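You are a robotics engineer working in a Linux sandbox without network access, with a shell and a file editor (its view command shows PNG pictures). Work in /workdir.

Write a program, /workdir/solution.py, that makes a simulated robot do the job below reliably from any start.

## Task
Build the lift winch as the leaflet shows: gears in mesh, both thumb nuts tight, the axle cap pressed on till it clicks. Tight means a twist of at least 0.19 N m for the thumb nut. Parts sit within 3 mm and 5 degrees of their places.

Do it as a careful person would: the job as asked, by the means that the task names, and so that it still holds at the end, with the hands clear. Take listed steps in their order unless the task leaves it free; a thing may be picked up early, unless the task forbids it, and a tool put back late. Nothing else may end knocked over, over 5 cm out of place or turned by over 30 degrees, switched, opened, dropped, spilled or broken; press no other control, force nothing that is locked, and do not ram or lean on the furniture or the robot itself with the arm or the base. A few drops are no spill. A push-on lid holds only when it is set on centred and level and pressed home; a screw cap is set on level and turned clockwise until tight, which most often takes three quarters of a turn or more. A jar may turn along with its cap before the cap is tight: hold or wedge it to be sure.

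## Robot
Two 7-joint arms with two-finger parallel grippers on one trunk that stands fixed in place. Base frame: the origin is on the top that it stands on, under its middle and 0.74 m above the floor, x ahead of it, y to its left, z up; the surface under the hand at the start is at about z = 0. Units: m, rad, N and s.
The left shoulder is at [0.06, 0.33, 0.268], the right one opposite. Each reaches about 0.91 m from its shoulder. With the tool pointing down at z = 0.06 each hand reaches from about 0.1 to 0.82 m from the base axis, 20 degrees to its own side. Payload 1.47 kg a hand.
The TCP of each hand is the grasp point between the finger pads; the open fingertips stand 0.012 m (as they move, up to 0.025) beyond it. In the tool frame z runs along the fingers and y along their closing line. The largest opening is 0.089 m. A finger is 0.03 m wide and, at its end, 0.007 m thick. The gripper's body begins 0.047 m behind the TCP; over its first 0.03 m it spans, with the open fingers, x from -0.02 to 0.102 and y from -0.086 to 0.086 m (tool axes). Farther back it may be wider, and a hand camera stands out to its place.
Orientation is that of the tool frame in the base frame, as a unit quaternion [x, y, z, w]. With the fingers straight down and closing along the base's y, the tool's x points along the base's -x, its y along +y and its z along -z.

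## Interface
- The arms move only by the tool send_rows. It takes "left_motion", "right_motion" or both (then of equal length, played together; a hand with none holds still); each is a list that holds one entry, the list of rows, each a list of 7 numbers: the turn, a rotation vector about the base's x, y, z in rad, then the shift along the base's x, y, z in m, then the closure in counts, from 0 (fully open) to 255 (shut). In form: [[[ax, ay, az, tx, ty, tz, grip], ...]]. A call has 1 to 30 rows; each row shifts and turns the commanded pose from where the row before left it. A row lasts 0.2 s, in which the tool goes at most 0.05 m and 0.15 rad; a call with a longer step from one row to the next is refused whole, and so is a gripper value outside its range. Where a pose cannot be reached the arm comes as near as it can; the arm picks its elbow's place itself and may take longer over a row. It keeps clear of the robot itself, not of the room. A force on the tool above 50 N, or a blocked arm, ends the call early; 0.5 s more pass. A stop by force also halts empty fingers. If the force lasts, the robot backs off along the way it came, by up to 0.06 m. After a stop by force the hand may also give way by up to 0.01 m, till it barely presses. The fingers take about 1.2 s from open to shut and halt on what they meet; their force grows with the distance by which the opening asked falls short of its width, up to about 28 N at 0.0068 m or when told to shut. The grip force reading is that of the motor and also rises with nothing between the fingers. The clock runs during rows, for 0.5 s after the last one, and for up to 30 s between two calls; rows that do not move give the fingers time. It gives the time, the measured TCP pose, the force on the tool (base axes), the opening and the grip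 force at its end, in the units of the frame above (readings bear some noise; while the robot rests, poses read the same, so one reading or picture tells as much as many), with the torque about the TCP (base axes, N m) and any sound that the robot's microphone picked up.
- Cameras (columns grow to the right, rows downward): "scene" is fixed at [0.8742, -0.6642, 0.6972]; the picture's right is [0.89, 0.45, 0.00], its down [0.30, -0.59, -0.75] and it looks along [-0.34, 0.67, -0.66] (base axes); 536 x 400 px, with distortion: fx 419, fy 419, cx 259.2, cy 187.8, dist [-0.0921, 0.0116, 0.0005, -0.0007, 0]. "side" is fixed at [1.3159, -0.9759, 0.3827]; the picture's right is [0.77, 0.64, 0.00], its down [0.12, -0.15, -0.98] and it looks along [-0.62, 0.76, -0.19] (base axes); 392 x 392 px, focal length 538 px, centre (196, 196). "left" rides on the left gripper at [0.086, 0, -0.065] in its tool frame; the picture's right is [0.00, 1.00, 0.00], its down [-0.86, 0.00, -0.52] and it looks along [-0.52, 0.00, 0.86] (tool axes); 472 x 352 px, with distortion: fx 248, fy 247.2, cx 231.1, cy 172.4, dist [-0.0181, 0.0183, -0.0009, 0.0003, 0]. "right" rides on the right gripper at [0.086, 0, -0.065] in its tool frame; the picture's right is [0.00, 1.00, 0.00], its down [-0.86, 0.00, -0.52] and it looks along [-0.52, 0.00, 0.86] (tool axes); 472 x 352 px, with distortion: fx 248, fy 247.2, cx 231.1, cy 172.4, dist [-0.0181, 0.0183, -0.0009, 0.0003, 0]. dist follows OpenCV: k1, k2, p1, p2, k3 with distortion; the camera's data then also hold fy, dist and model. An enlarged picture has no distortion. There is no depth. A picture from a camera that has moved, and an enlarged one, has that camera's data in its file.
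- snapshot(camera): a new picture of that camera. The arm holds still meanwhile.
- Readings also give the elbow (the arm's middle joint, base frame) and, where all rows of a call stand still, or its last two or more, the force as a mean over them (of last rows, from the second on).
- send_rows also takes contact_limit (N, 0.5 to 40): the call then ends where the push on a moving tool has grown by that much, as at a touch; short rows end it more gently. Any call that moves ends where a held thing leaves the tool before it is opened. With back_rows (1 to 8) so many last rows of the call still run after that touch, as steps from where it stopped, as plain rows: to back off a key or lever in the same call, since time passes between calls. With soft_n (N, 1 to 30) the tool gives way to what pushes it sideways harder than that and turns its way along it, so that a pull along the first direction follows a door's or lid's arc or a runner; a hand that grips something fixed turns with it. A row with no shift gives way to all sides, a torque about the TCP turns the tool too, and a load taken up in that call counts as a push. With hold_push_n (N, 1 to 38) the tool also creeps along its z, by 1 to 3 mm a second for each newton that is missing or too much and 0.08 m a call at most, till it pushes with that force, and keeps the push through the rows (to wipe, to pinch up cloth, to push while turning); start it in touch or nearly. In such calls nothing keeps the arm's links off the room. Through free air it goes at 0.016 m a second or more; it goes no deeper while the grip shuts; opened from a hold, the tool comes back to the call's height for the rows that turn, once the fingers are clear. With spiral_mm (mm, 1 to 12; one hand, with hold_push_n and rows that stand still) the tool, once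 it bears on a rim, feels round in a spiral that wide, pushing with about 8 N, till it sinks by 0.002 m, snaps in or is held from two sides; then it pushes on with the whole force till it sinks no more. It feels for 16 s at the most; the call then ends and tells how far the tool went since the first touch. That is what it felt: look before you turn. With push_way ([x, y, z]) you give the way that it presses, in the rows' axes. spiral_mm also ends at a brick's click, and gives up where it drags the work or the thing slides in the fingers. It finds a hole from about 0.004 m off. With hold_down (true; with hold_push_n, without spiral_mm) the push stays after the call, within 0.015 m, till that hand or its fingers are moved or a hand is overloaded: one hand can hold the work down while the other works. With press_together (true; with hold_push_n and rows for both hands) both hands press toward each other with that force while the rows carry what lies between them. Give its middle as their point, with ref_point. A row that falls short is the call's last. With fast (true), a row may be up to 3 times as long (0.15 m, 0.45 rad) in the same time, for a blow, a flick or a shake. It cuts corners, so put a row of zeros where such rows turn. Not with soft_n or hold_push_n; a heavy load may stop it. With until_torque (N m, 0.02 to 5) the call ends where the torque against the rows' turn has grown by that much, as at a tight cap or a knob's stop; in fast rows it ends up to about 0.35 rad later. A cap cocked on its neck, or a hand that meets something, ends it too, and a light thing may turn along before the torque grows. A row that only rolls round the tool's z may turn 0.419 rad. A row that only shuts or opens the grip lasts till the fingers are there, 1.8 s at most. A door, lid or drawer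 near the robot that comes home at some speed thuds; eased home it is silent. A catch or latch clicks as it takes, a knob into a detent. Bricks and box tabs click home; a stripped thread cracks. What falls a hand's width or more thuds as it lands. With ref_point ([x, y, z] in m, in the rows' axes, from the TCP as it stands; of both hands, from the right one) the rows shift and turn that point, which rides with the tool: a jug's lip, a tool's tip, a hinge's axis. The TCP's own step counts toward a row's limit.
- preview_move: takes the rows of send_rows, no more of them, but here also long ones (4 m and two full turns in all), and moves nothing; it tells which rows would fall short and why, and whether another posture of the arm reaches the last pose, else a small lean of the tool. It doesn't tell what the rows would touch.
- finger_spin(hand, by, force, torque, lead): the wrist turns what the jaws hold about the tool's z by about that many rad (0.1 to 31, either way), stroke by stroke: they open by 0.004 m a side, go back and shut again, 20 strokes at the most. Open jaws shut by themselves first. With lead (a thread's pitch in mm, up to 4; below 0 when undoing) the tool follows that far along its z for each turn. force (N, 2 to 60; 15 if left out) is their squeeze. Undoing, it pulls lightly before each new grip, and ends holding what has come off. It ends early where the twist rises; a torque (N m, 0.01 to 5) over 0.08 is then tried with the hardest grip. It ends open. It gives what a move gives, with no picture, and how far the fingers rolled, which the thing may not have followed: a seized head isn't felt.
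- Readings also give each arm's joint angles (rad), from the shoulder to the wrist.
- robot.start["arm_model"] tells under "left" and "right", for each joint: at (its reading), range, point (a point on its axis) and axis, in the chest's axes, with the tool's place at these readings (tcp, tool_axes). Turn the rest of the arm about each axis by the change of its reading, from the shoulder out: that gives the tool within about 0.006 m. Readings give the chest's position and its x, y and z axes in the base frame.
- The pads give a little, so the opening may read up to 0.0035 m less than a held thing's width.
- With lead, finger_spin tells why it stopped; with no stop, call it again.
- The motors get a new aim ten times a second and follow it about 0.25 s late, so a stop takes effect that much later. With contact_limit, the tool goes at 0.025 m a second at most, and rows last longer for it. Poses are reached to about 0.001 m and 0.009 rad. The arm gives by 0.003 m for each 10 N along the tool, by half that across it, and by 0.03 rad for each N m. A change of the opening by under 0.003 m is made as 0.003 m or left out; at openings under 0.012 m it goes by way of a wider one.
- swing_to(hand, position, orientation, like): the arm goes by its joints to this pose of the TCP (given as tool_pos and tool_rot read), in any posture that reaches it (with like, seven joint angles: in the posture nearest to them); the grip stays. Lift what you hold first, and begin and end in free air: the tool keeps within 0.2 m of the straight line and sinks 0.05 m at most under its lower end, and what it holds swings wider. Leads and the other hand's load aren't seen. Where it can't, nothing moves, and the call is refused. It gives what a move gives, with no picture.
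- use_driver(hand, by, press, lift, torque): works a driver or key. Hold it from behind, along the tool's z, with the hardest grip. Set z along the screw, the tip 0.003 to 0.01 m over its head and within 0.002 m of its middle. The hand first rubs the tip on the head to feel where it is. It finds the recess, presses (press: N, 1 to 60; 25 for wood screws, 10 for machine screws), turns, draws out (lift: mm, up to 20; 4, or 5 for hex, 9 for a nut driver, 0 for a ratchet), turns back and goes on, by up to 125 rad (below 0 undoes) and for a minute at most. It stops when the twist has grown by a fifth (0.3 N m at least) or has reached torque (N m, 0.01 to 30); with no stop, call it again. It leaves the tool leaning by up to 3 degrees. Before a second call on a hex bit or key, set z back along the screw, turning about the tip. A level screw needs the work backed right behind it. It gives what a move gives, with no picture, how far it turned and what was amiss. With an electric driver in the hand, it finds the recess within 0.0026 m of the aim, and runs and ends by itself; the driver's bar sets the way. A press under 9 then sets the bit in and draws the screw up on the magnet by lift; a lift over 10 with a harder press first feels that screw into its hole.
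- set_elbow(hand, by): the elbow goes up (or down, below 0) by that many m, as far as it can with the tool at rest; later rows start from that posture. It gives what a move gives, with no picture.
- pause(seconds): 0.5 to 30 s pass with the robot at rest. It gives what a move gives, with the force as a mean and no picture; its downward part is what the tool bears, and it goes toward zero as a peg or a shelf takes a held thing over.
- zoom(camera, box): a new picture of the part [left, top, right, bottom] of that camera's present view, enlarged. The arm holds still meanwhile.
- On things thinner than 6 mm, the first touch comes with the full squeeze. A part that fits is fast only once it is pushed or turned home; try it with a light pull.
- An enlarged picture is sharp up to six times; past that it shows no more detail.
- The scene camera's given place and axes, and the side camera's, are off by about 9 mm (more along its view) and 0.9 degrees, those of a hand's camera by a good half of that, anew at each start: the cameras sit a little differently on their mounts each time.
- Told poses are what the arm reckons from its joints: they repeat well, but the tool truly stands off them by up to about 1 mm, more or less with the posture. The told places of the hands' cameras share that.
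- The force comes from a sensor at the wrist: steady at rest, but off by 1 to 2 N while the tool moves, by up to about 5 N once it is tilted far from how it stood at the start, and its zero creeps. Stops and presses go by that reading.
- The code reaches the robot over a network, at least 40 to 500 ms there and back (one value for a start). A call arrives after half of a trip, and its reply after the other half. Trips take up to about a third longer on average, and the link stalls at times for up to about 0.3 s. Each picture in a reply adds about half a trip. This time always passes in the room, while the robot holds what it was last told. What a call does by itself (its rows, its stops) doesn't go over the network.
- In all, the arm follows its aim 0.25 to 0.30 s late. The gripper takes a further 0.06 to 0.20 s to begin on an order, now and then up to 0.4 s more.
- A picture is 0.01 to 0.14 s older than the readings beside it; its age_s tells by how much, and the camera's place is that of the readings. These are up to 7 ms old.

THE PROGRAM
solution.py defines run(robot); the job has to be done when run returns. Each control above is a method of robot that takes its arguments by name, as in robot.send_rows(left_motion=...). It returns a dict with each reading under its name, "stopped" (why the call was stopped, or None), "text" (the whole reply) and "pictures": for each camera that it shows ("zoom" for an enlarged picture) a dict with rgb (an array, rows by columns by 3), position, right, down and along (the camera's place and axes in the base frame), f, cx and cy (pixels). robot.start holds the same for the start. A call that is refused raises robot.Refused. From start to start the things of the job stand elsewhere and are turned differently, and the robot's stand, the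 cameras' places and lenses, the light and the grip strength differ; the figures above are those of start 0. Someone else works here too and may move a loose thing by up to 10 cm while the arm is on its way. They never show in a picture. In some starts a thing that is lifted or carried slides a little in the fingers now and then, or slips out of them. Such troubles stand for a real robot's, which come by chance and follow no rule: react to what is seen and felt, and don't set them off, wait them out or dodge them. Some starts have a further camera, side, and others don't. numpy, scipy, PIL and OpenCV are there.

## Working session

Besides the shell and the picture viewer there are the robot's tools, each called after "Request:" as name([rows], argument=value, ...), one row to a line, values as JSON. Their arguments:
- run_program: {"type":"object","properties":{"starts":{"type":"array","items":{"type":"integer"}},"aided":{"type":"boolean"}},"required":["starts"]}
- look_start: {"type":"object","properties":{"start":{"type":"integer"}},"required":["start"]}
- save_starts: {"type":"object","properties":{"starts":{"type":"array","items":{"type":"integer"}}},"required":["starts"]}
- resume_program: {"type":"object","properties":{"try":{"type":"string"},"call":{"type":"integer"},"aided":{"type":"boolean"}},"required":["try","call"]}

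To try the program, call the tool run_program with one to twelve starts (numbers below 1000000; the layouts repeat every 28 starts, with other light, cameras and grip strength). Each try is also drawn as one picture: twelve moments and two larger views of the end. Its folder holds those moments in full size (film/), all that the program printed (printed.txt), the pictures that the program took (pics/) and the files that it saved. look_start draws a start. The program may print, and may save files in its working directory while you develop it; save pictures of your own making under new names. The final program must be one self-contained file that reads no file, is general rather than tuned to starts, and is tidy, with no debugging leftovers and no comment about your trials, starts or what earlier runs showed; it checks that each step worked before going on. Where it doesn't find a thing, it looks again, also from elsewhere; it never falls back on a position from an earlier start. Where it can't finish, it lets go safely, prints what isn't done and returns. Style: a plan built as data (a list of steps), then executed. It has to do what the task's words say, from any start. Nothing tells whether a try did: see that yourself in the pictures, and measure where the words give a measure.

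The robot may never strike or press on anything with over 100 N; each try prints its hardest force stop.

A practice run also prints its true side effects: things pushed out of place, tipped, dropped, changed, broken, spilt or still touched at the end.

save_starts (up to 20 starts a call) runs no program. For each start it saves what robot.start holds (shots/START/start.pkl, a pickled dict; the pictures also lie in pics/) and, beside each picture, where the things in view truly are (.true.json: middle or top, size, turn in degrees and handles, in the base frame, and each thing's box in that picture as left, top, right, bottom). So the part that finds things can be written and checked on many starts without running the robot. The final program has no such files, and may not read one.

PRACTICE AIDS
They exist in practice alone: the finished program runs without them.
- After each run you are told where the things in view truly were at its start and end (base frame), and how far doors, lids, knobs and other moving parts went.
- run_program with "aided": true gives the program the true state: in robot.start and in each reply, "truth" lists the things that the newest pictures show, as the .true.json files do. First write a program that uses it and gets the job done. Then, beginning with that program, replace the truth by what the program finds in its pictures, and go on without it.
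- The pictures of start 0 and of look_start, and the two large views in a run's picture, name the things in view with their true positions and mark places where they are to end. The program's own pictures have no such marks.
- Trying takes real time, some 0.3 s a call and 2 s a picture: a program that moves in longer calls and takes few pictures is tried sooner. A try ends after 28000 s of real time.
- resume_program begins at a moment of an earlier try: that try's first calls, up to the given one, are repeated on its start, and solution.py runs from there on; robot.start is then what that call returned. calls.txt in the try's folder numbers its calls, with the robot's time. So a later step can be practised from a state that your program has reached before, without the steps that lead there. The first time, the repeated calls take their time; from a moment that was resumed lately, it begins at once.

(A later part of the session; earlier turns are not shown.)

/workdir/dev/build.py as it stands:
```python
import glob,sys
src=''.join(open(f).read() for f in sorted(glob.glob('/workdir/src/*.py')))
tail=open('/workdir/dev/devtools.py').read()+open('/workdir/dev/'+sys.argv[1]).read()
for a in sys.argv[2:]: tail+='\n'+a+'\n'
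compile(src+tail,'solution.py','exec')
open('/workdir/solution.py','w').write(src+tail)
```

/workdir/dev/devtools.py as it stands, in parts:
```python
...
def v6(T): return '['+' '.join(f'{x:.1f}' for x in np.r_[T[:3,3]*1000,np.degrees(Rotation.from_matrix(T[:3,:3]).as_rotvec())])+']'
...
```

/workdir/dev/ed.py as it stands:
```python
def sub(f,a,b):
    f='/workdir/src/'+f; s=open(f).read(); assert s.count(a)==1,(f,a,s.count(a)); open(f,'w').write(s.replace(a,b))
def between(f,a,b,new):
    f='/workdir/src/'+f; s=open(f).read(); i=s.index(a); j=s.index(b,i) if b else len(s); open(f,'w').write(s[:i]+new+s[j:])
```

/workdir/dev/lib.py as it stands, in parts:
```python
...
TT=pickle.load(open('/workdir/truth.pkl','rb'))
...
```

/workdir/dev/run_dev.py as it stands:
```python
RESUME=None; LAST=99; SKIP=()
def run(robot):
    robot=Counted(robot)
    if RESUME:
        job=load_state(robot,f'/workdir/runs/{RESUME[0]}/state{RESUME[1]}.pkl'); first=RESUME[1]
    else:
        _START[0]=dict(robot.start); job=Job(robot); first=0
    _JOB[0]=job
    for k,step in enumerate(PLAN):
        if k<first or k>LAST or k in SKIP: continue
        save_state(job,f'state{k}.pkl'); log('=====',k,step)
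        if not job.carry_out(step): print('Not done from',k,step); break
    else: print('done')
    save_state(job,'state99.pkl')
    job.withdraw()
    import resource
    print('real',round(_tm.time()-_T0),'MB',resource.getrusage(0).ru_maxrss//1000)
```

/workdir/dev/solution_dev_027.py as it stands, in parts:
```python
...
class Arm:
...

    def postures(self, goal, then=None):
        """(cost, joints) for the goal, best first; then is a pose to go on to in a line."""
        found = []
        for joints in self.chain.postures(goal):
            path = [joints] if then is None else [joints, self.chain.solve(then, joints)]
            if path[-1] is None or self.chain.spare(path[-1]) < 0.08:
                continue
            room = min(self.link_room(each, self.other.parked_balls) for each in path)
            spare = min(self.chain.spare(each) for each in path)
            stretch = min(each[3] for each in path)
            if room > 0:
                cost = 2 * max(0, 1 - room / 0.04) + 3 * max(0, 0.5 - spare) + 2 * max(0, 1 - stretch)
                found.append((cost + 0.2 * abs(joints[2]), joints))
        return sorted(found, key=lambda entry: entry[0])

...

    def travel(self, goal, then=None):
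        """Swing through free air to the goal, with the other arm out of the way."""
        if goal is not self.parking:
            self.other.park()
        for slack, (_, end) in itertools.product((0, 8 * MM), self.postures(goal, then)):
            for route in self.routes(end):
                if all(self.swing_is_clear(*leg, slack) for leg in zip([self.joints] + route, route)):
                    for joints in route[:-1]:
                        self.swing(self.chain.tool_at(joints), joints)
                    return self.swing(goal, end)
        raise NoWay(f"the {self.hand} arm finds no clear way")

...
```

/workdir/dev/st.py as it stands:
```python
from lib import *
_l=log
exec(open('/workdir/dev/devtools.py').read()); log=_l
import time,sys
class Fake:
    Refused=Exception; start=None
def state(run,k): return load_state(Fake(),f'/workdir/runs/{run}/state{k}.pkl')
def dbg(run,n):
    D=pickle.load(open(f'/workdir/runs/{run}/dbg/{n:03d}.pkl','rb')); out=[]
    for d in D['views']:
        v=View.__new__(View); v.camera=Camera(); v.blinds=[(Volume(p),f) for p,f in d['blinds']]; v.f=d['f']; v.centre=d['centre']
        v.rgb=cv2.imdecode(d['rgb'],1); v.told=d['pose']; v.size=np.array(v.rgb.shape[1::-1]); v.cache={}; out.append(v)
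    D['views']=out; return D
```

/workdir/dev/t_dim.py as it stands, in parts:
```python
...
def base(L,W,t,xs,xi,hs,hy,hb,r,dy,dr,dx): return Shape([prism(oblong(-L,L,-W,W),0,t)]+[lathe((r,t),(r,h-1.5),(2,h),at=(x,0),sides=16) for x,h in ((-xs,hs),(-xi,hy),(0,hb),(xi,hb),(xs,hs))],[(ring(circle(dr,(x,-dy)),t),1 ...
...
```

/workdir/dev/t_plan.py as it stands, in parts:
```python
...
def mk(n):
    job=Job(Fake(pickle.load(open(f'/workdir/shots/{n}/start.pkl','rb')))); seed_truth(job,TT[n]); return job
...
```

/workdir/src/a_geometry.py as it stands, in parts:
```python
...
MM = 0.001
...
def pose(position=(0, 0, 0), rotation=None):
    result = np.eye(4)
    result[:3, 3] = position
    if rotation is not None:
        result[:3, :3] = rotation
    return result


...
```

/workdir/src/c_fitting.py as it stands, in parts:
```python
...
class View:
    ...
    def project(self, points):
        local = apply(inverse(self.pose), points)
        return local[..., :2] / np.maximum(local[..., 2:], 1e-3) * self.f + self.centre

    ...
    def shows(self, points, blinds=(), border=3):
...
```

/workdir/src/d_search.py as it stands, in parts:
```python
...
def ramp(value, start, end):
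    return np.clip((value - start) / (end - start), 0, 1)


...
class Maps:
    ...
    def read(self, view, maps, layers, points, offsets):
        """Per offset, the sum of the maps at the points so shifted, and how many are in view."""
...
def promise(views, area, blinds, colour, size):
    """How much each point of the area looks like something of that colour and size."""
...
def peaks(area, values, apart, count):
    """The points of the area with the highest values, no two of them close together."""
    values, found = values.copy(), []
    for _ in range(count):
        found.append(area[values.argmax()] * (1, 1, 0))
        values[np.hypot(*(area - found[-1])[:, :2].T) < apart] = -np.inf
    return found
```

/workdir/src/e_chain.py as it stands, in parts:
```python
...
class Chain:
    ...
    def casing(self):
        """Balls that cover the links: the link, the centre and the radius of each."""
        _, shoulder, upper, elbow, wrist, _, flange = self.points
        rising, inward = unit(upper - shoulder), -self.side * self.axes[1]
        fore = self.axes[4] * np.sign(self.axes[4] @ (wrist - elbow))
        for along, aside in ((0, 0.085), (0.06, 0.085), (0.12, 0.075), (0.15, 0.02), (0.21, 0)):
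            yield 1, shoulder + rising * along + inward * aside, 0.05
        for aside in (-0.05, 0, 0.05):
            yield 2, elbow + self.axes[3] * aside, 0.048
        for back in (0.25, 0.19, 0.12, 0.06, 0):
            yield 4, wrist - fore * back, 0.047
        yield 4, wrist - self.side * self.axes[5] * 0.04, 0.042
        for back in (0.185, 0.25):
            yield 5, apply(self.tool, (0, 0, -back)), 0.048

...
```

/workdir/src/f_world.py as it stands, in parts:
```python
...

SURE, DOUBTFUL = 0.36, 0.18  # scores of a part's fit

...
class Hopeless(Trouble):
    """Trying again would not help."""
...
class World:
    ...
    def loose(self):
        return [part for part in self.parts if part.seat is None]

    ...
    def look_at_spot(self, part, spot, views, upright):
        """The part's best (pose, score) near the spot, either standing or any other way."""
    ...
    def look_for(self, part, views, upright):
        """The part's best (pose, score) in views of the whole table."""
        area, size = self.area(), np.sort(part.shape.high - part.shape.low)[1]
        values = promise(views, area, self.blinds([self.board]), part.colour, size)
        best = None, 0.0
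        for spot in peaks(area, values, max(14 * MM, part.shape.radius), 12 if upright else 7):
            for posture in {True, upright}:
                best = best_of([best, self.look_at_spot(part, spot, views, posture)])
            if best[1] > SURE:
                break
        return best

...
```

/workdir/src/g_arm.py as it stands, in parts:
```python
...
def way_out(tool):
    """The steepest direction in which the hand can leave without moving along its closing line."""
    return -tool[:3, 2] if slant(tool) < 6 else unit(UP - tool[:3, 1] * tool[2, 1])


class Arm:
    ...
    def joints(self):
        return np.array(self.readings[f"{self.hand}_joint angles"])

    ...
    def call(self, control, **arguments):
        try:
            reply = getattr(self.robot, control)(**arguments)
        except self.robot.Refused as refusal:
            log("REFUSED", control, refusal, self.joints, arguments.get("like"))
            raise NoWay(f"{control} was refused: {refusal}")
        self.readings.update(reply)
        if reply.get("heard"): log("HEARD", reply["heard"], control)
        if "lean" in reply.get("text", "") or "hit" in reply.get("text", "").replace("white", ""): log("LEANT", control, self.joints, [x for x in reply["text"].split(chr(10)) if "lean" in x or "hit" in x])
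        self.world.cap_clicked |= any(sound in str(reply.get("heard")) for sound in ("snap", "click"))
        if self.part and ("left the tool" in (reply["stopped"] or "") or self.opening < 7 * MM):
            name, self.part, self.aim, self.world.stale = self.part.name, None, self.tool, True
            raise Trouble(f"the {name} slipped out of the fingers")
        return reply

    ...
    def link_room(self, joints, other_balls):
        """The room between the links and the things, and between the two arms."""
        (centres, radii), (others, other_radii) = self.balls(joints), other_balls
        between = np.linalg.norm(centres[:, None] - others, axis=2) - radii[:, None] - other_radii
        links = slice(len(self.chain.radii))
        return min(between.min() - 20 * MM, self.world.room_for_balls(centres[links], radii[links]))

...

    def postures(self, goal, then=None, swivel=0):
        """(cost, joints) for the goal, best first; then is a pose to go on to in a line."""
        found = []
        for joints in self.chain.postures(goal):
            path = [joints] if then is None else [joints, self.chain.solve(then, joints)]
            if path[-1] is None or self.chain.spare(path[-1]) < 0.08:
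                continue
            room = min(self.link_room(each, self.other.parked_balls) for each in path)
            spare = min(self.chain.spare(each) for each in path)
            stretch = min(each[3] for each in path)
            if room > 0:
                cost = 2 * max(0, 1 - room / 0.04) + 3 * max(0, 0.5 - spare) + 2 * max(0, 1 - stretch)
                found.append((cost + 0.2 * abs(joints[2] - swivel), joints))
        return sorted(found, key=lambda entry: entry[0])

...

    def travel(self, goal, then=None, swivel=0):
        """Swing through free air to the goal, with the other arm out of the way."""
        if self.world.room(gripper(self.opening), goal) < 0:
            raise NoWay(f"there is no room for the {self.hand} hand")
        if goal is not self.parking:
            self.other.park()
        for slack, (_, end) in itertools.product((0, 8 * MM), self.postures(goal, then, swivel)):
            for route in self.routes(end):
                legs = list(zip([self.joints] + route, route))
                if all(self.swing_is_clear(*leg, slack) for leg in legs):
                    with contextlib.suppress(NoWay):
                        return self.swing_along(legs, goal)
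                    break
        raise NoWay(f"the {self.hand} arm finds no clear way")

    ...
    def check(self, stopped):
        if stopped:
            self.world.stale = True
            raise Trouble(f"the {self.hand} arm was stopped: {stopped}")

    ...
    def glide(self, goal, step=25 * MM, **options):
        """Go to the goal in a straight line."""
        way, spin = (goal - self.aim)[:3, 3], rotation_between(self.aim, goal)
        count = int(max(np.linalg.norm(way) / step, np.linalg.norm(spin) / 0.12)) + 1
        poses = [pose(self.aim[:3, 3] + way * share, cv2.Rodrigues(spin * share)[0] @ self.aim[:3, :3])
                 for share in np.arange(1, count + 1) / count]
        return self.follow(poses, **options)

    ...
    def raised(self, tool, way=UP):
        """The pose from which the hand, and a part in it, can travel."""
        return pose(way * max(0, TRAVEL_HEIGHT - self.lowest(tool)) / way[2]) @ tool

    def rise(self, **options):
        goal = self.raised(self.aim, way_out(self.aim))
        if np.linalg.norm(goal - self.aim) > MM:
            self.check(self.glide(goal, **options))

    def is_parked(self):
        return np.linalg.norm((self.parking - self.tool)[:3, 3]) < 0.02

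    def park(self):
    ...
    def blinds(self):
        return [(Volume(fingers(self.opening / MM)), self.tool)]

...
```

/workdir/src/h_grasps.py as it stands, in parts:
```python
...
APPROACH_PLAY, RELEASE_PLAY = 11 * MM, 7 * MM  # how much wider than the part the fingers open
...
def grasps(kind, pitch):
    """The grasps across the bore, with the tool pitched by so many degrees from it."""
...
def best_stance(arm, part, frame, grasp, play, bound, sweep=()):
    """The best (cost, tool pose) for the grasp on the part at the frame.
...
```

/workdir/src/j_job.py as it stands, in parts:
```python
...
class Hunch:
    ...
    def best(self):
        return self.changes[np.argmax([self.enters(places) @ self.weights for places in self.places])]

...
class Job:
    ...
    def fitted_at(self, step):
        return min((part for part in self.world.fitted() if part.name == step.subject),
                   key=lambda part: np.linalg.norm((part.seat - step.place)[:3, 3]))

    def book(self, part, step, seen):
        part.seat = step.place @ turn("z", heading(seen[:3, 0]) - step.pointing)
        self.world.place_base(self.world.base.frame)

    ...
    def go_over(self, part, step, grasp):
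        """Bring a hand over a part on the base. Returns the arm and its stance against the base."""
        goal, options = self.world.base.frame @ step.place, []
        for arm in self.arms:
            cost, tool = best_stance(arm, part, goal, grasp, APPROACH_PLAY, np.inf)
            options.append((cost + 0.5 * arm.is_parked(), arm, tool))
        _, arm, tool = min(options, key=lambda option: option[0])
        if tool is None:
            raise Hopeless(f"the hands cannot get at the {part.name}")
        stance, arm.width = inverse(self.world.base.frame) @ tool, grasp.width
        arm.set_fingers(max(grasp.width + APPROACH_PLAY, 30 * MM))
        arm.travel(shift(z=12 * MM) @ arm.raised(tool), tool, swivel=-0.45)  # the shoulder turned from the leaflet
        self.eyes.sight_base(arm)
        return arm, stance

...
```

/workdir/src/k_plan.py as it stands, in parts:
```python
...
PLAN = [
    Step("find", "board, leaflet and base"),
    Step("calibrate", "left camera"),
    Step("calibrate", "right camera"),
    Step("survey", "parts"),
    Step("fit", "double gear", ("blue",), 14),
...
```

```bash
cd /workdir/dev && export OMP_NUM_THREADS=1 OPENBLAS_NUM_THREADS=1 && cat > tmp.py <<'EOF'
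from ed import *
between('g_arm.py','    def rise(self','    def is_parked','''    def rise(self, **options):
        """Go up till the hand really is clear; the first part of the way may only undo a push."""
        for _ in range(3):
            way = (self.raised(self.tool, way_out(self.aim)) - self.tool)[:3, 3]
            if np.linalg.norm(way) > 3 * MM:
                self.check(self.glide(pose(way) @ self.aim, **options))

''')
sub('g_arm.py','''        self.world.cap_clicked |= any(sound in str(reply.get("heard")) for sound in ("snap", "click"))
''','''        for sound in re.findall("snap|click|pop", str(reply.get("heard"))):
            self.world.cap_clicked = sound != "pop"
''')
sub('e_chain.py','''        for along, aside in ((0, 0.085), (0.06, 0.085), (0.12, 0.075), (0.15, 0.02), (0.21, 0)):
            yield 1, shoulder + rising * along + inward * aside, 0.05
''','''        for along, aside, radius in ((0, 85, 50), (60, 85, 60), (120, 75, 64), (150, 20, 60), (210, 0, 50)):
            yield 1, shoulder + (rising * along + inward * aside) * MM, radius * MM
''')
EOF
python tmp.py; head -30 ../src/a_geometry.py; cat > t_go.py <<'EOF'
exec(open('/workdir/dev/t_plan.py').read().split("if __name__")[0])
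for n in sorted(TT):
    try: job=mk(n)
    except Exception as e: print(n,e); continue
    w=job.world; msg=''
    for step in PLAN[4:]:
        if step.action=='fit':
            part=[p for p in w.loose() if p.name==step.subject][0]; job.book(part,step,step.place)
        elif step.action=='tighten':
            part=job.fitted_at(step)
            g=min([g for g in grasps(part.kind,0) if abs(g.tool[0,3])<1e-4],key=lambda g:g.cost)
            for a in job.arms:
                c,tool=best_stance(a,part,w.base.frame@step.place,g,APPROACH_PLAY,np.inf)
                msg+=f' {a.hand[0]} {c:.1f}'+(' ('+' '.join(f'{a.link_room(q,a.other.parked_balls)*1000:.0f}' for q in sorted(a.chain.postures(tool),key=lambda q:q[2]))+')' if tool is not None else '')
            msg+=' |'
    print(n,msg,flush=True)
EOF
python t_go.py
```

```text
import contextlib
import functools
import itertools
from dataclasses import dataclass, field

import cv2
import numpy as np
from scipy.spatial.transform import Rotation

MM = 0.001
UP = np.array([0.0, 0.0, 1.0])


# --------------------------------------------------------------------------------------
# Poses (4 x 4 matrices)
# --------------------------------------------------------------------------------------

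def pose(position=(0, 0, 0), rotation=None):
    result = np.eye(4)
    result[:3, 3] = position
    if rotation is not None:
        result[:3, :3] = rotation
    return result


def shift(x=0.0, y=0.0, z=0.0):
    return pose((x, y, z))


def turn(axis, degrees):
0  r 0.6 (101 87 59 29 -1) l 0.6 (74 122 194 194 58) | r 0.6 (120 106 79 44 7) l 0.6 (124 128 132 138 139) |
1  r 0.7 (218 66 29 -3 -6) l 0.6 (70 73 66 39 10) | r 0.6 (202 218 47 19 -6) l 0.6 (200 214 72 41 13) |
2  r 0.6 (95 73 43 6 -29) l 0.6 (91 133 138 138 44) | r 0.6 (96 82 59 30 1) l 0.6 (198 214 218 75 55) |
3  r 0.6 (106 83 53 16 -19) l 0.6 (95 134 138 138 44) | r 0.6 (103 91 67 37 8) l 0.6 (191 207 209 77 55) |
4  r 0.6 (154 218 70 40 19) l 0.7 (218 65 37 1 -25) | r 0.6 (218 218 58 28 11) l 0.7 (42 48 26 3 -16) |
5  r 0.6 (155 159 53 17 -10) l 0.6 (153 153 101 64 29) | r 0.7 (179 65 27 -6 -10) l 0.6 (135 144 144 66 31) |
6  r 0.6 (110 98 75 45 12) l 0.6 (185 189 190 193 197) | r 0.6 (105 87 56 19 -16) l 0.6 (118 132 132 132 132) |
7  r 0.6 (218 218 65 38 38) l 0.6 (77 77 71 47 16) | r 0.6 (198 217 218 50 37) l 0.6 (194 105 79 47 17) |
8  r 0.7 (218 73 37 14 22) l 0.6 (76 77 71 47 16) | r 0.6 (207 218 52 29 13) l 0.6 (199 116 79 47 18) |
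9  r 0.7 (64 45 14 -20 -43) l 0.6 (155 212 218 65 42) | r 0.8 (66 35 -0 -35 -31) l 0.6 (121 121 121 79 46) |
10  r 0.6 (96 76 47 11 -25) l 0.6 (98 135 138 138 138) | r 0.6 (100 85 63 34 5) l 0.6 (183 197 201 203 75) |
11  r 0.7 (94 67 35 -2 -35) l 0.6 (76 133 138 55 31) | r 0.6 (93 77 52 25 -6) l 0.6 (196 211 216 59 41) |
12  r 0.6 (103 89 60 30 0) l 0.6 (38 83 116 142 161) | r 0.6 (123 107 78 42 6) l 0.6 (122 129 135 142 152) |
13  r 0.6 (84 75 49 21 -3) l 0.6 (99 218 218 218 218) | r 0.6 (108 97 75 41 4) l 0.6 (143 146 149 152 158) |
```

```bash
cd /workdir/dev && export OMP_NUM_THREADS=1 OPENBLAS_NUM_THREADS=1 && cat > tmp.py <<'EOF'
from ed import *
sub('a_geometry.py','import itertools\n','import itertools\nimport re\n')
sub('j_job.py','''            options.append((cost + 0.5 * arm.is_parked(), arm, tool))
        _, arm, tool = min(options, key=lambda option: option[0])
        if tool is None:
            raise Hopeless(f"the hands cannot get at the {part.name}")
''','''            if tool is not None:
                swivels = arm.chain.postures(tool, spare=0)  # the elbow wanders while the wrist spins
                room = min((arm.link_room(joints, arm.other.parked_balls) for joints in swivels), default=0)
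                options.append((cost + 0.5 * arm.is_parked() + 3 * ramp(room, 0.02, -0.02), arm, tool))
        if not options:
            raise Hopeless(f"the hands cannot get at the {part.name}")
        _, arm, tool = min(options, key=lambda option: option[0])
''')
sub('j_job.py',', tool, swivel=-0.45)  # the shoulder turned from the leaflet',', tool)')
sub('g_arm.py','def postures(self, goal, then=None, swivel=0):','def postures(self, goal, then=None):')
sub('g_arm.py','abs(joints[2] - swivel)','abs(joints[2])')
sub('g_arm.py','def travel(self, goal, then=None, swivel=0):','def travel(self, goal, then=None):')
sub('g_arm.py','self.postures(goal, then, swivel))','self.postures(goal, then))')
EOF
python tmp.py; sed -i 's/for step in PLAN\[4:\]:/for step in PLAN[4:]:/' t_plan.py; (python t_plan.py 0 1 2 3 4 5 6 > /tmp/p1.txt 2>&1 &) ; python t_plan.py 7 8 9 10 11 12 13 > /tmp/p2.txt 2>&1; sleep 20; cat /tmp/p1.txt /tmp/p2.txt
```

```text
0 39s gear 0.5/-; coll 2.4/-; pini 0.4/0.6; gear 1.5/1.4; drum 0.4/-; spac 1.3/0.9; pill -0.0/-0.0; pill -/-0.0; plat 0.4/0.4; nut -/1.4; ti 0.6/0.6; nut -/0.9; ti 0.6/0.6; cran 2.5/-; cap -/1.2; pr -0.0/-0.0; 
1 57s gear 0.5/3.4; coll 3.9/3.8; pini 0.7/-; gear 3.0/-; drum 0.5/-; spac -/1.1; pill 0.2/-0.0; pill -0.0/-0.0; plat 0.6/0.8; nut 2.7/1.0; ti 0.7/0.6; nut 2.2/0.9; ti 0.6/0.6; cran 2.2/-; cap 4.3/-; pr 0.1/-0.0; 
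2 43s gear 1.1/3.8; coll 3.1/2.6; pini 0.6/0.4; gear 1.5/4.0; drum 0.4/-; spac -/0.9; pill -0.0/-0.0; pill -/-0.0; plat 0.5/0.4; nut 1.0/0.9; ti 0.6/0.6; nut 1.3/0.9; ti 0.6/0.6; cran 2.2/-; cap 1.2/1.2; pr -0.0/-0.0; 
3 42s gear 0.6/-; coll 2.3/-; pini 1.1/2.8; gear 3.1/-; drum 0.3/-; spac -/0.9; pill -0.0/-0.0; pill 0.1/0.4; plat 0.5/0.4; nut 2.0/0.9; ti 0.6/0.6; nut 0.9/1.2; ti 0.6/0.6; cran 3.0/-; cap 2.2/1.2; pr -0.0/-0.0; 
4 54s gear 0.6/-; coll 2.5/3.3; pini 0.5/-; gear 1.7/-; drum 0.3/-; spac 0.9/1.0; pill 0.2/0.1; pill -0.0/0.2; plat 0.5/1.6; nut 4.5/5.0; ti 0.6/0.7; nut 0.9/1.6; ti 0.6/0.7; cran 2.2/-; cap -/4.5; pr -0.0/0.1; 
5 53s gear 0.5/0.4; coll 2.5/3.9; pini 1.8/-; gear 1.8/4.9; drum 0.7/-; spac 0.8/0.9; pill -0.0/-0.0; pill 1.5/-0.0; plat 0.9/0.7; nut 1.8/0.9; ti 0.6/0.6; nut -/1.0; ti 0.7/0.6; cran 2.5/-; cap 1.4/1.3; pr -0.0/-0.0; 
6 41s gear 0.5/-; coll 2.6/-; pini 1.2/0.4; gear 1.6/-; drum 0.2/-; spac 1.1/1.3; pill -0.0/-0.0; pill 1.8/-0.0; plat 0.5/0.4; nut 1.0/0.9; ti 0.6/0.6; nut -/0.9; ti 0.6/0.6; cran 2.6/-; cap -/2.4; pr -0.0/-0.0; 
7 49s gear 0.4/1.5; coll 2.2/4.2; pini 0.4/-; gear 1.5/-; drum 0.2/-; spac -/1.0; pill -0.0/-0.0; pill 2.2/-0.0; plat 0.4/0.8; nut 0.9/0.9; ti 0.6/0.6; nut -/1.0; ti 0.6/0.6; cran 2.0/-; [H 2.5/2.3]cap 1.2/1.2; pr -0.0/-0.0; 
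8 34s gear 0.5/0.4; coll 3.4/-; pini 0.4/0.4; gear 1.6/-; drum 0.3/-; spac 2.9/0.9; pill 0.1/-0.0; pill -/0.1; plat 0.6/0.8; nut 1.5/0.9; ti 0.7/0.6; nut -/1.0; ti 0.6/0.6; cran 2.7/-; cap -/2.9; pr -0.0/-0.0; 
9 59s gear 0.6/3.7; coll 5.0/-; pini 1.0/-; gear 1.1/-; drum 2.1/-; spac 7.3/0.9; pill 0.3/-0.0; pill 0.3/0.2; plat 1.5/0.4; [H 3.7/2.8]nut 1.6/0.9; ti 0.7/0.6; nut 1.1/1.0; ti 0.8/0.6; cran 4.8/-; cap 3.4/1.3; pr 0.1/-0.0; 
10 52s gear 0.6/0.4; coll 2.6/-; pini 0.5/-; gear 1.5/-; drum 0.3/-; spac 4.7/1.2; pill -0.0/-0.0; pill -0.0/-0.0; plat 0.5/0.4; nut -/0.9; ti 0.6/0.6; nut 0.9/1.3; ti 0.6/0.6; cran 3.5/-; [H 2.3/1.7]cap 1.3/1.2; pr -0.0/-0.0; 
11 80s gear 0.7/-; coll 3.9/3.8; pini 0.4/0.4; gear 1.9/-; drum 0.3/-; spac -/0.9; pill 0.1/-0.0; pill 0.2/0.4; plat 0.5/0.5; nut 2.4/0.9; ti 0.7/0.6; nut -/1.0; ti 0.6/0.6; [H 2.7/-]cran 2.1/2.0; cap -/1.4; pr -0.0/-0.0; 
12 38s gear 0.4/0.4; coll 2.8/-; pini 0.5/-; gear 1.5/-; drum 0.2/-; spac 0.7/1.3; pill -0.0/0.0; pill 0.1/-0.0; plat 0.4/0.4; nut 0.9/0.9; ti 0.6/0.6; nut 0.9/1.2; ti 0.6/0.6; cran 2.7/-; cap -/2.2; pr -0.0/-0.0; 
13 37s gear 0.5/0.5; coll 2.2/2.2; pini 0.5/-; gear 1.5/-; drum 0.3/-; spac 0.9/0.9; pill -0.0/-0.0; pill -0.0/0.6; plat 3.1/3.4; nut -/1.0; ti 0.6/0.6; nut -/1.4; ti 0.6/0.6; cran 3.0/-; cap 5.6/-; pr -0.0/-0.0; 
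```

```bash
cd /workdir && dev/lg 033_start10 200 | grep -n -E "search|surveyed|kept white|TROUBLE|inspected white" | head -70; cat dev/t_search.py
```

```text
15:98s c81 search double gear True 0.5128 [387.8 -243.9 10.1 0.7 -0.6 0.4]
16:98s c81 search drum gear True 0.5299 [465.8 -325.9 10.7 0.1 0 24.7]
17:98s c81 search drive pinion True 0.5218 [562.3 -268.4 10.5 -0.4 0.2 -2.4]
18:98s c81 search string drum True 0.6268 [554.3 -384.0 11.4 -0.5 -0.7 -2.0]
19:98s c81 search winch crank True 0.4968 [639.8 -347.5 11.4 0.3 -0.5 141.9]
20:98s c81 search top plate True 0.7898 [599.6 -69.9 19.6 -0.3 0 90.0]
21:98s c81 search black pillar True 0.615 [469.5 173.5 10.9 0 0.4 -4.5]
22:98s c81 search black pillar True 0.7256 [382.4 114.7 11.1 0.1 0.3 -0.4]
23:98s c81 search thumb nut True 0.5067 [353.8 205.5 -1.2 -3.0 1.2 -0.6]
24:98s c81 search thumb nut True 0.6007 [669.4 55.2 10.4 0.1 0.2 1.1]
25:98s c81 search white spacer True 0.175 [661.8 -298.5 11.2 -3.7 2.0 0.5]
26:98s c81 search brass collar True 0.6023 [380.0 -330.9 10.4 1.1 -0.7 -4.0]
27:98s c81 search axle cap True 0.511 [696.8 -15.0 -1.4 -0.3 -0.8 -3.6]
28:98s c81 search white spacer False 0.1867 [662.4 -350.1 16.4 78.6 65.2 -77.2]
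29:98s c81 surveyed #3
45:182s c154 search white spacer True 0.1982 [442.3 268.0 -0.3 1.0 -4.5 4.8]
46:182s c154 search white spacer False 0.3847 [659.0 -318.7 15.4 69.5 56.2 -68.0]
47:182s c154 surveyed #4
81:330s c223 TROUBLE the drive pinion slipped out of the fingers
93:378s c270 kept white spacer 0.2781 [1.9 0.3 0.8 -2.3 4.0 1.5]
95:378s c270 search drive pinion True 0.05945 [542.0 -164.2 9.5 0.3 -0.8 59.7]
96:378s c270 search white spacer True 0.2128 [659.4 -371.2 9.7 3.0 3.2 5.3]
97:378s c270 search drive pinion False 0.4887 [539.3 -171.4 24.0 -4.1 78.6 30.1]
98:378s c270 search white spacer False 0.241 [658.7 -369.1 14.0 -34.2 9.8 149.2]
99:378s c270 surveyed #19
113:460s c343 search white spacer True 0.1876 [442.4 268.0 0 1.0 -4.3 5.3]
114:460s c343 search white spacer False 0.378 [659.1 -318.3 15.6 66.9 60.5 -71.9]
115:460s c343 surveyed #20
174:704s c471 inspected white spacer right 0.195 [660.8 -318.3 13.5 63.1 62.2 -74.3] [659.1 -318.3 15.6 66.9 60.5 -71.9] #42
175:704s c471 TROUBLE the white spacer is not where it was seen
186:752s c518 search white spacer True 0.1855 [659.7 -298.2 12.1 -3.0 3.6 0.2]
187:752s c518 search white spacer False 0.2338 [659.1 -369.8 12.5 -34.2 14.2 152.0]
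188:752s c518 surveyed #43
199:831s c591 search white spacer True 0.1937 [442.9 268.2 1.0 0.9 -5.1 5.3]
200:831s c591 search white spacer False 0.3643 [659.1 -318.5 14.9 66.4 60.8 -71.9]
201:831s c591 surveyed #44
205:857s c599 inspected white spacer right 0.1762 [660.3 -319.9 9.7 56.3 56.5 -76.3] [659.1 -318.5 14.9 66.4 60.8 -71.9] #45
206:857s c599 TROUBLE the white spacer is not where it was seen
217:907s c646 search white spacer True 0.1674 [442.2 271.3 0.9 8.1 4.2 -4.1]
218:907s c646 search white spacer False 0.4614 [441.9 261.1 6.2 -68.6 66.7 61.4]
219:907s c646 surveyed #46
222:931s c653 inspected white spacer left 0.811 [444.2 289.2 6.7 77.1 58.0 -64.4] [441.9 261.1 6.2 -68.6 66.7 61.4] #47
230:986s c675 inspected white spacer right 0.7897 [408.4 -288.2 11.1 0 0 0.3] [411.9 -292.7 40.3 -142.0 102.4 13.3] #50
261:1105s c739 TROUBLE the black pillar slipped out of the fingers
270:1156s c786 search black pillar True 0.7758 [466.7 98.3 11.0 0.2 -0.1 0.4]
271:1156s c786 surveyed #64
from lib import *
exec(open('devtools.py').read())
import time,sys
ORDER=['top plate','double gear','drum gear','drive pinion','thumb nut','brass collar','axle cap','black pillar','winch crank','white spacer','string drum']
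for n in map(int,sys.argv[1:]) if len(sys.argv)>1 else SETS:
    cams,pan,cal=load(n)
    class J: world=World()
    seed_truth(J,TT[n]); w=J.world
    w.base.frame,_=fit(BASE,w.base.frame,cal['right'],(6,3,1.5,.7))
    T={p:p.middle for p in w.parts}
    for p in w.parts: p.frame=None
    t0=time.time(); msg=''
    order=sorted(w.parts,key=lambda p:ORDER.index(p.name))
    def err(p,f): return min(np.linalg.norm(apply(f,p.shape.middle)-T[q]) for q in T if q.name==p.name)*1e3 if f is not None else 999
    seen=[]; _l=World.look_at_spot
    def las(s,*a): r=_l(s,*a); seen.append(r); return r
    w.look_at_spot=lambda *a: las(w,*a)
    for upright,thr in ((True,SURE),(False,.15)):
        for p in order:
            if p.frame is not None: continue
            t1=time.time(); seen.clear()
            f,s=w.look_for(p,pan,upright)
            false=max([r[1] for r in seen if err(p,r[0])>12],default=0)
            if s>thr: p.frame=f
            msg+=f"{'' if upright else '*'}{p.name.split()[-1][:4]} {s*100:.0f}"+(f'/{false*100:.0f}' if false>.15 else '')+(f' e{err(p,f):.0f}' if err(p,f)>3 else '')+(f' t{angle_between(f[:3,2],UP):.0f}' if f is not None and angle_between(f[:3,2],UP)>5 else '')+(f' {time.time()-t1:.0f}s' if time.time()-t1>8 else '')+'; '
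    print(n,f'{time.time()-t0:.0f}s',msg,flush=True)
    pickle.dump([(p.name,p.frame) for p in w.parts],open(f'/tmp/found{n}.pkl','wb'))
```

```bash
cd /workdir/dev && export OMP_NUM_THREADS=1 OPENBLAS_NUM_THREADS=1 && cat > tmp.py <<'EOF'
exec(open('/workdir/dev/st.py').read())
j=state('033_start10',4); w=j.world
p=[p for p in w.parts if p.name=='white spacer'][0]; p.frame=None
for n in (3,4):
    views=dbg('033_start10',n)['views']; print(n,len(views))
    area,size=w.area(),np.sort(p.shape.high-p.shape.low)[1]
    values=promise(views,area,w.blinds([w.board]),p.colour,size)
    for spot in peaks(area,values,max(14*MM,p.shape.radius),14):
        t=time.time(); a=w.look_at_spot(p,spot,views,True); t1=time.time(); b=w.look_at_spot(p,spot,views,False)
        print((spot[:2]*1000).round(),round(values[np.hypot(*(area-spot)[:,:2].T).argmin()],3),round(a[1],2),round(b[1],2),b[0] is not None and v6(b[0]),f'{t1-t:.1f}s {time.time()-t1:.1f}s')
    ims=[]
    for v in views:
        if v.shows([np.array([.444,.275,.007])],border=5)[0]:
            c=v.project(np.array([[.444,.275,.007]]))[0].astype(int); im=cv2.copyMakeBorder(v.rgb,80,80,80,80,0)[c[1]:c[1]+160,c[0]:c[0]+160]; ims.append(cv2.resize(im,None,fx=2,fy=2))
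    cv2.imwrite(f'/workdir/pics/sp{n}.png',np.hstack(ims)[...,::-1])
EOF
python tmp.py
```

```text
3 6
[ 657. -306.] 0.525 0.13 0.17 [662.5 -282.0 18.0 80.4 66.1 -76.8] 0.5s 0.2s
[ 657. -354.] 0.521 0.11 0.2 [663.0 -347.2 15.3 78.4 62.2 -76.2] 0.1s 0.2s
[ 657. -326.] 0.49 0.0 0.13 [680.5 -324.3 8.8 105.9 3.7 -145.0] 0.0s 0.2s
[ 657. -286.] 0.481 0.18 0.13 [651.3 -284.7 17.7 -3.5 88.5 -4.3] 0.0s 0.2s
[ 657. -370.] 0.463 0.13 0.2 [663.0 -347.2 15.3 78.5 62.0 -76.4] 0.0s 0.2s
[325. 127.] 0.411 0.0 0.09 [322.1 127.7 5.5 25.4 60.1 -40.4] 0.4s 0.2s
[445. 262.] 0.411 0.17 0.45 [441.4 261.1 6.5 -68.3 70.5 63.3] 0.1s 0.2s
[441. 286.] 0.366 0.17 0.45 [443.6 289.0 5.8 72.7 64.1 -71.3] 0.1s 0.2s
[ 309. -285.] 0.354 0.0 0.0 False 0.0s 0.1s
[ 641. -362.] 0.335 0.14 0.23 [656.4 -355.0 21.0 59.4 55.8 -84.2] 0.1s 0.2s
[ 385. -274.] 0.333 0.1 0.09 [399.7 -269.6 16.7 120.2 12.7 -121.9] 0.0s 0.2s
[ 641. -322.] 0.322 0.14 0.18 [657.8 -313.6 17.2 56.3 48.9 -87.0] 0.1s 0.2s
[ 309. -217.] 0.303 0.0 0.13 [307.9 -219.4 5.9 35.9 35.5 -84.4] 0.0s 0.1s
[613.  30.] 0.295 0.13 0.14 [611.2 25.8 17.2 -80.8 5.7 156.5] 0.1s 0.2s
4 16
[ 653. -362.] 0.54 0.13 0.18 [659.2 -369.4 15.3 -46.5 22.3 114.6] 0.2s 0.2s
[ 657. -306.] 0.536 0.12 0.35 [658.5 -305.7 16.5 -66.4 68.3 74.6] 0.1s 0.2s
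[ 653. -322.] 0.52 0.14 0.38 [659.0 -318.7 15.5 69.5 56.3 -67.9] 0.0s 0.2s
[ 653. -290.] 0.497 0.12 0.31 [658.1 -318.2 17.4 -66.5 73.2 73.3] 0.0s 0.2s
[ 657. -338.] 0.486 0.15 0.2 [660.4 -342.7 13.0 -49.1 29.4 111.0] 0.2s 0.2s
[445. 262.] 0.457 0.2 0.59 [441.1 261.2 6.3 -64.8 73.0 67.4] 0.2s 0.2s
[ 661. -378.] 0.43 0.09 0.23 [658.9 -375.0 15.8 -44.3 25.5 106.3] 0.0s 0.2s
[441. 286.] 0.389 0.16 0.59 [443.3 289.1 6.2 71.7 68.6 -74.3] 0.1s 0.2s
[ 309. -285.] 0.382 0.0 0.06 [305.9 -282.1 6.9 22.0 15.3 -100.4] 0.1s 0.1s
[ 665. -278.] 0.382 0.0 0.11 [657.7 -304.9 16.5 -47.9 79.0 50.9] 0.0s 0.2s
[325. 127.] 0.38 0.0 0.0 False 0.1s 0.1s
[ 385. -274.] 0.327 0.06 0.08 [381.6 -269.7 15.9 69.9 67.9 -68.0] 0.2s 0.2s
[ 125. -309.] 0.311 0.13 0.21 [121.0 -310.8 1.1 75.5 17.6 -138.8] 0.0s 0.1s
[ 669. -322.] 0.307 0.13 0.15 [662.4 -304.3 17.0 73.3 56.0 -84.0] 0.1s 0.2s
```

View /workdir/pics/sp4.png

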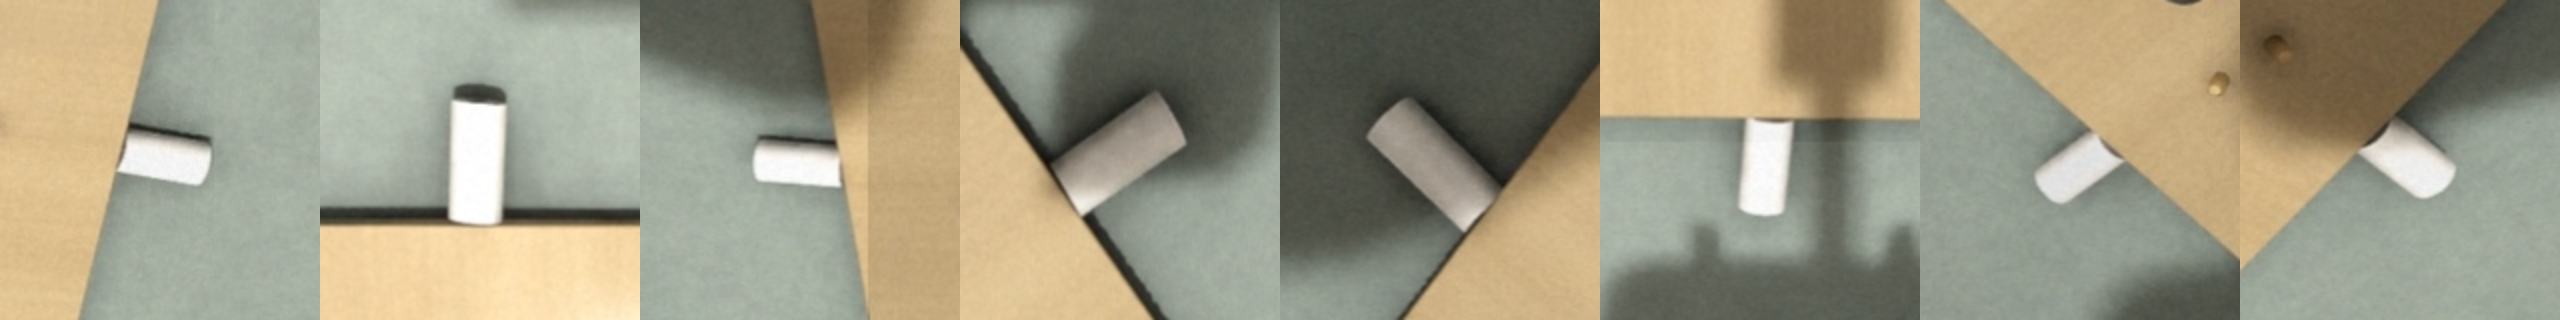

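```bash
cd /workdir/dev && export OMP_NUM_THREADS=1 OPENBLAS_NUM_THREADS=1 && cat > tmp.py <<'EOF'
from ed import *
sub('f_world.py','SURE, DOUBTFUL = 0.36, 0.18  # scores','CERTAIN, SURE, DOUBTFUL = 0.48, 0.36, 0.18  # scores')
sub('f_world.py','max(14 * MM, part.shape.radius), 12 if upright else 7):','max(14 * MM, part.shape.radius), 20 if size < 25 * MM else 10):')
sub('f_world.py','if best[1] > SURE:','if best[1] > CERTAIN:')
EOF
python tmp.py; (python t_search.py 0 2 3 4 5 6 > /tmp/p1.txt 2>&1 &) ; python t_search.py 8 9 10 11 12 13 > /tmp/p2.txt 2>&1; sleep 15; cat /tmp/p1.txt /tmp/p2.txt
```

```text
0 14s plat 49; gear 39; gear 42; pini 43; nut 62; nut 45/20; coll 49; cap 47; pill 57; pill 52; cran 46; spac 52/16; drum 45; 
2 16s plat 54; gear 52; gear 49; pini 42; nut 49/16; nut 44/16; coll 36; cap 47; pill 55; pill 21/21 e377; cran 51/16; spac 45/16; drum 26 e5 t6; *pill 51 t90; *drum 60 t23; 
3 37s plat 60; gear 39; gear 37 t12; pini 43; nut 52; nut 56; coll 40 t7; cap 48; pill 55; pill 56; cran 32; spac 49; drum 60; *cran 32/20 26s; 
4 19s plat 54/31; gear 38; gear 43; pini 37; nut 59; nut 20/20 e359 t7; coll 47/16; cap 37; pill 69/19; pill 63/19; cran 37/18; spac 47/18; drum 56; *nut 28/15 t44; 
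5 19s plat 56; gear 35; gear 44; pini 40; nut 54/18; nut 45/18; coll 44; cap 56; pill 62; pill 52; cran 39/18; spac 46/18; drum 48; *gear 35; 
6 93s plat 64; gear 28; gear 36; pini 20 e5; nut 46/16; nut 45/16; coll 44/17; cap 31/22; pill 41/16; pill 16/16 e466; cran 34/23; spac 61; drum 37; *gear 28; *gear 36 9s; *pini 38/16 e3 t59 33s; *cap 36/17 t8; *pill 38/22 t91 10s; *cran 34/17 17s; 
8 28s plat 64/15; gear 38; gear 37; pini 44; nut 53/22; nut 58/22; coll 51; cap 50; pill 55; pill 65; cran 32; spac 50/18; drum 43; *cran 32/24 16s; 
9 118s plat 41; gear 26; gear 19 e8; pini 28 e3; nut 26; nut 26; coll 20/17 t8; cap 29/17; pill 50; pill 36/22; cran 34/16 e5; spac 54/17; drum 35 e6; *gear 30/29 e6; *gear 30/15 t15 10s; *pini 28/16 e3 37s; *nut 43/16 t52; *nut 28/16 e5 t7; *coll 24/17 e4 t90; *cap 31/19 t16; *cran 34/21 e5 21s; *drum 35 e6; 
10 16s plat 55; gear 43; gear 53; pini 53; nut 50; nut 38/21; coll 51; cap 45; pill 59; pill 55; cran 43; spac 18/18 e643 t8; drum 57; *spac 42/26 t90; 
11 38s plat 58; gear 41; gear 42; pini 41; nut 50; nut 41/23; coll 63; cap 35; pill 56/16; pill 55/16; cran 20/20 e670; spac 50; drum 56; *cap 35/16; *cran 36 t26 22s; 
12 60s plat 47; gear 30; gear 42; pini 40; nut 47/21; nut 39/21; coll 47 e3; cap 36; pill 75; pill 34; cran 16/16 e325; spac 61/17; drum 43; *gear 30; *pill 34/29 12s; *cran 41/21 t23 26s; 
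13 44s plat 49; gear 37; gear 58; pini 39; nut 47/22; nut 41/22 t6; coll 36; cap 29; pill 46; pill 11 e469; cran 31/19; spac 39/17; drum 50; *coll 36 t19; *cap 36/19; *pill 50/19 t89; *cran 31/16 22s; 
```

```bash
cd /workdir && python dev/build.py run_dev.py && grep -n "def rise" -A8 src/g_arm.py && grep -n "CERTAIN" src/*.py
```

```text
218:    def rise(self, **options):
219-        """Go up till the hand really is clear; the first part of the way may only undo a push."""
220-        for _ in range(3):
221-            way = (self.raised(self.tool, way_out(self.aim)) - self.tool)[:3, 3]
222-            if np.linalg.norm(way) > 3 * MM:
223-                self.check(self.glide(pose(way) @ self.aim, **options))
224-
225-    def is_parked(self):
226-        return np.linalg.norm((self.parking - self.tool)[:3, 3]) < 0.02
src/f_world.py:7:CERTAIN, SURE, DOUBTFUL = 0.48, 0.36, 0.18  # scores of a part's fit
src/f_world.py:153:            if best[1] > CERTAIN:
```

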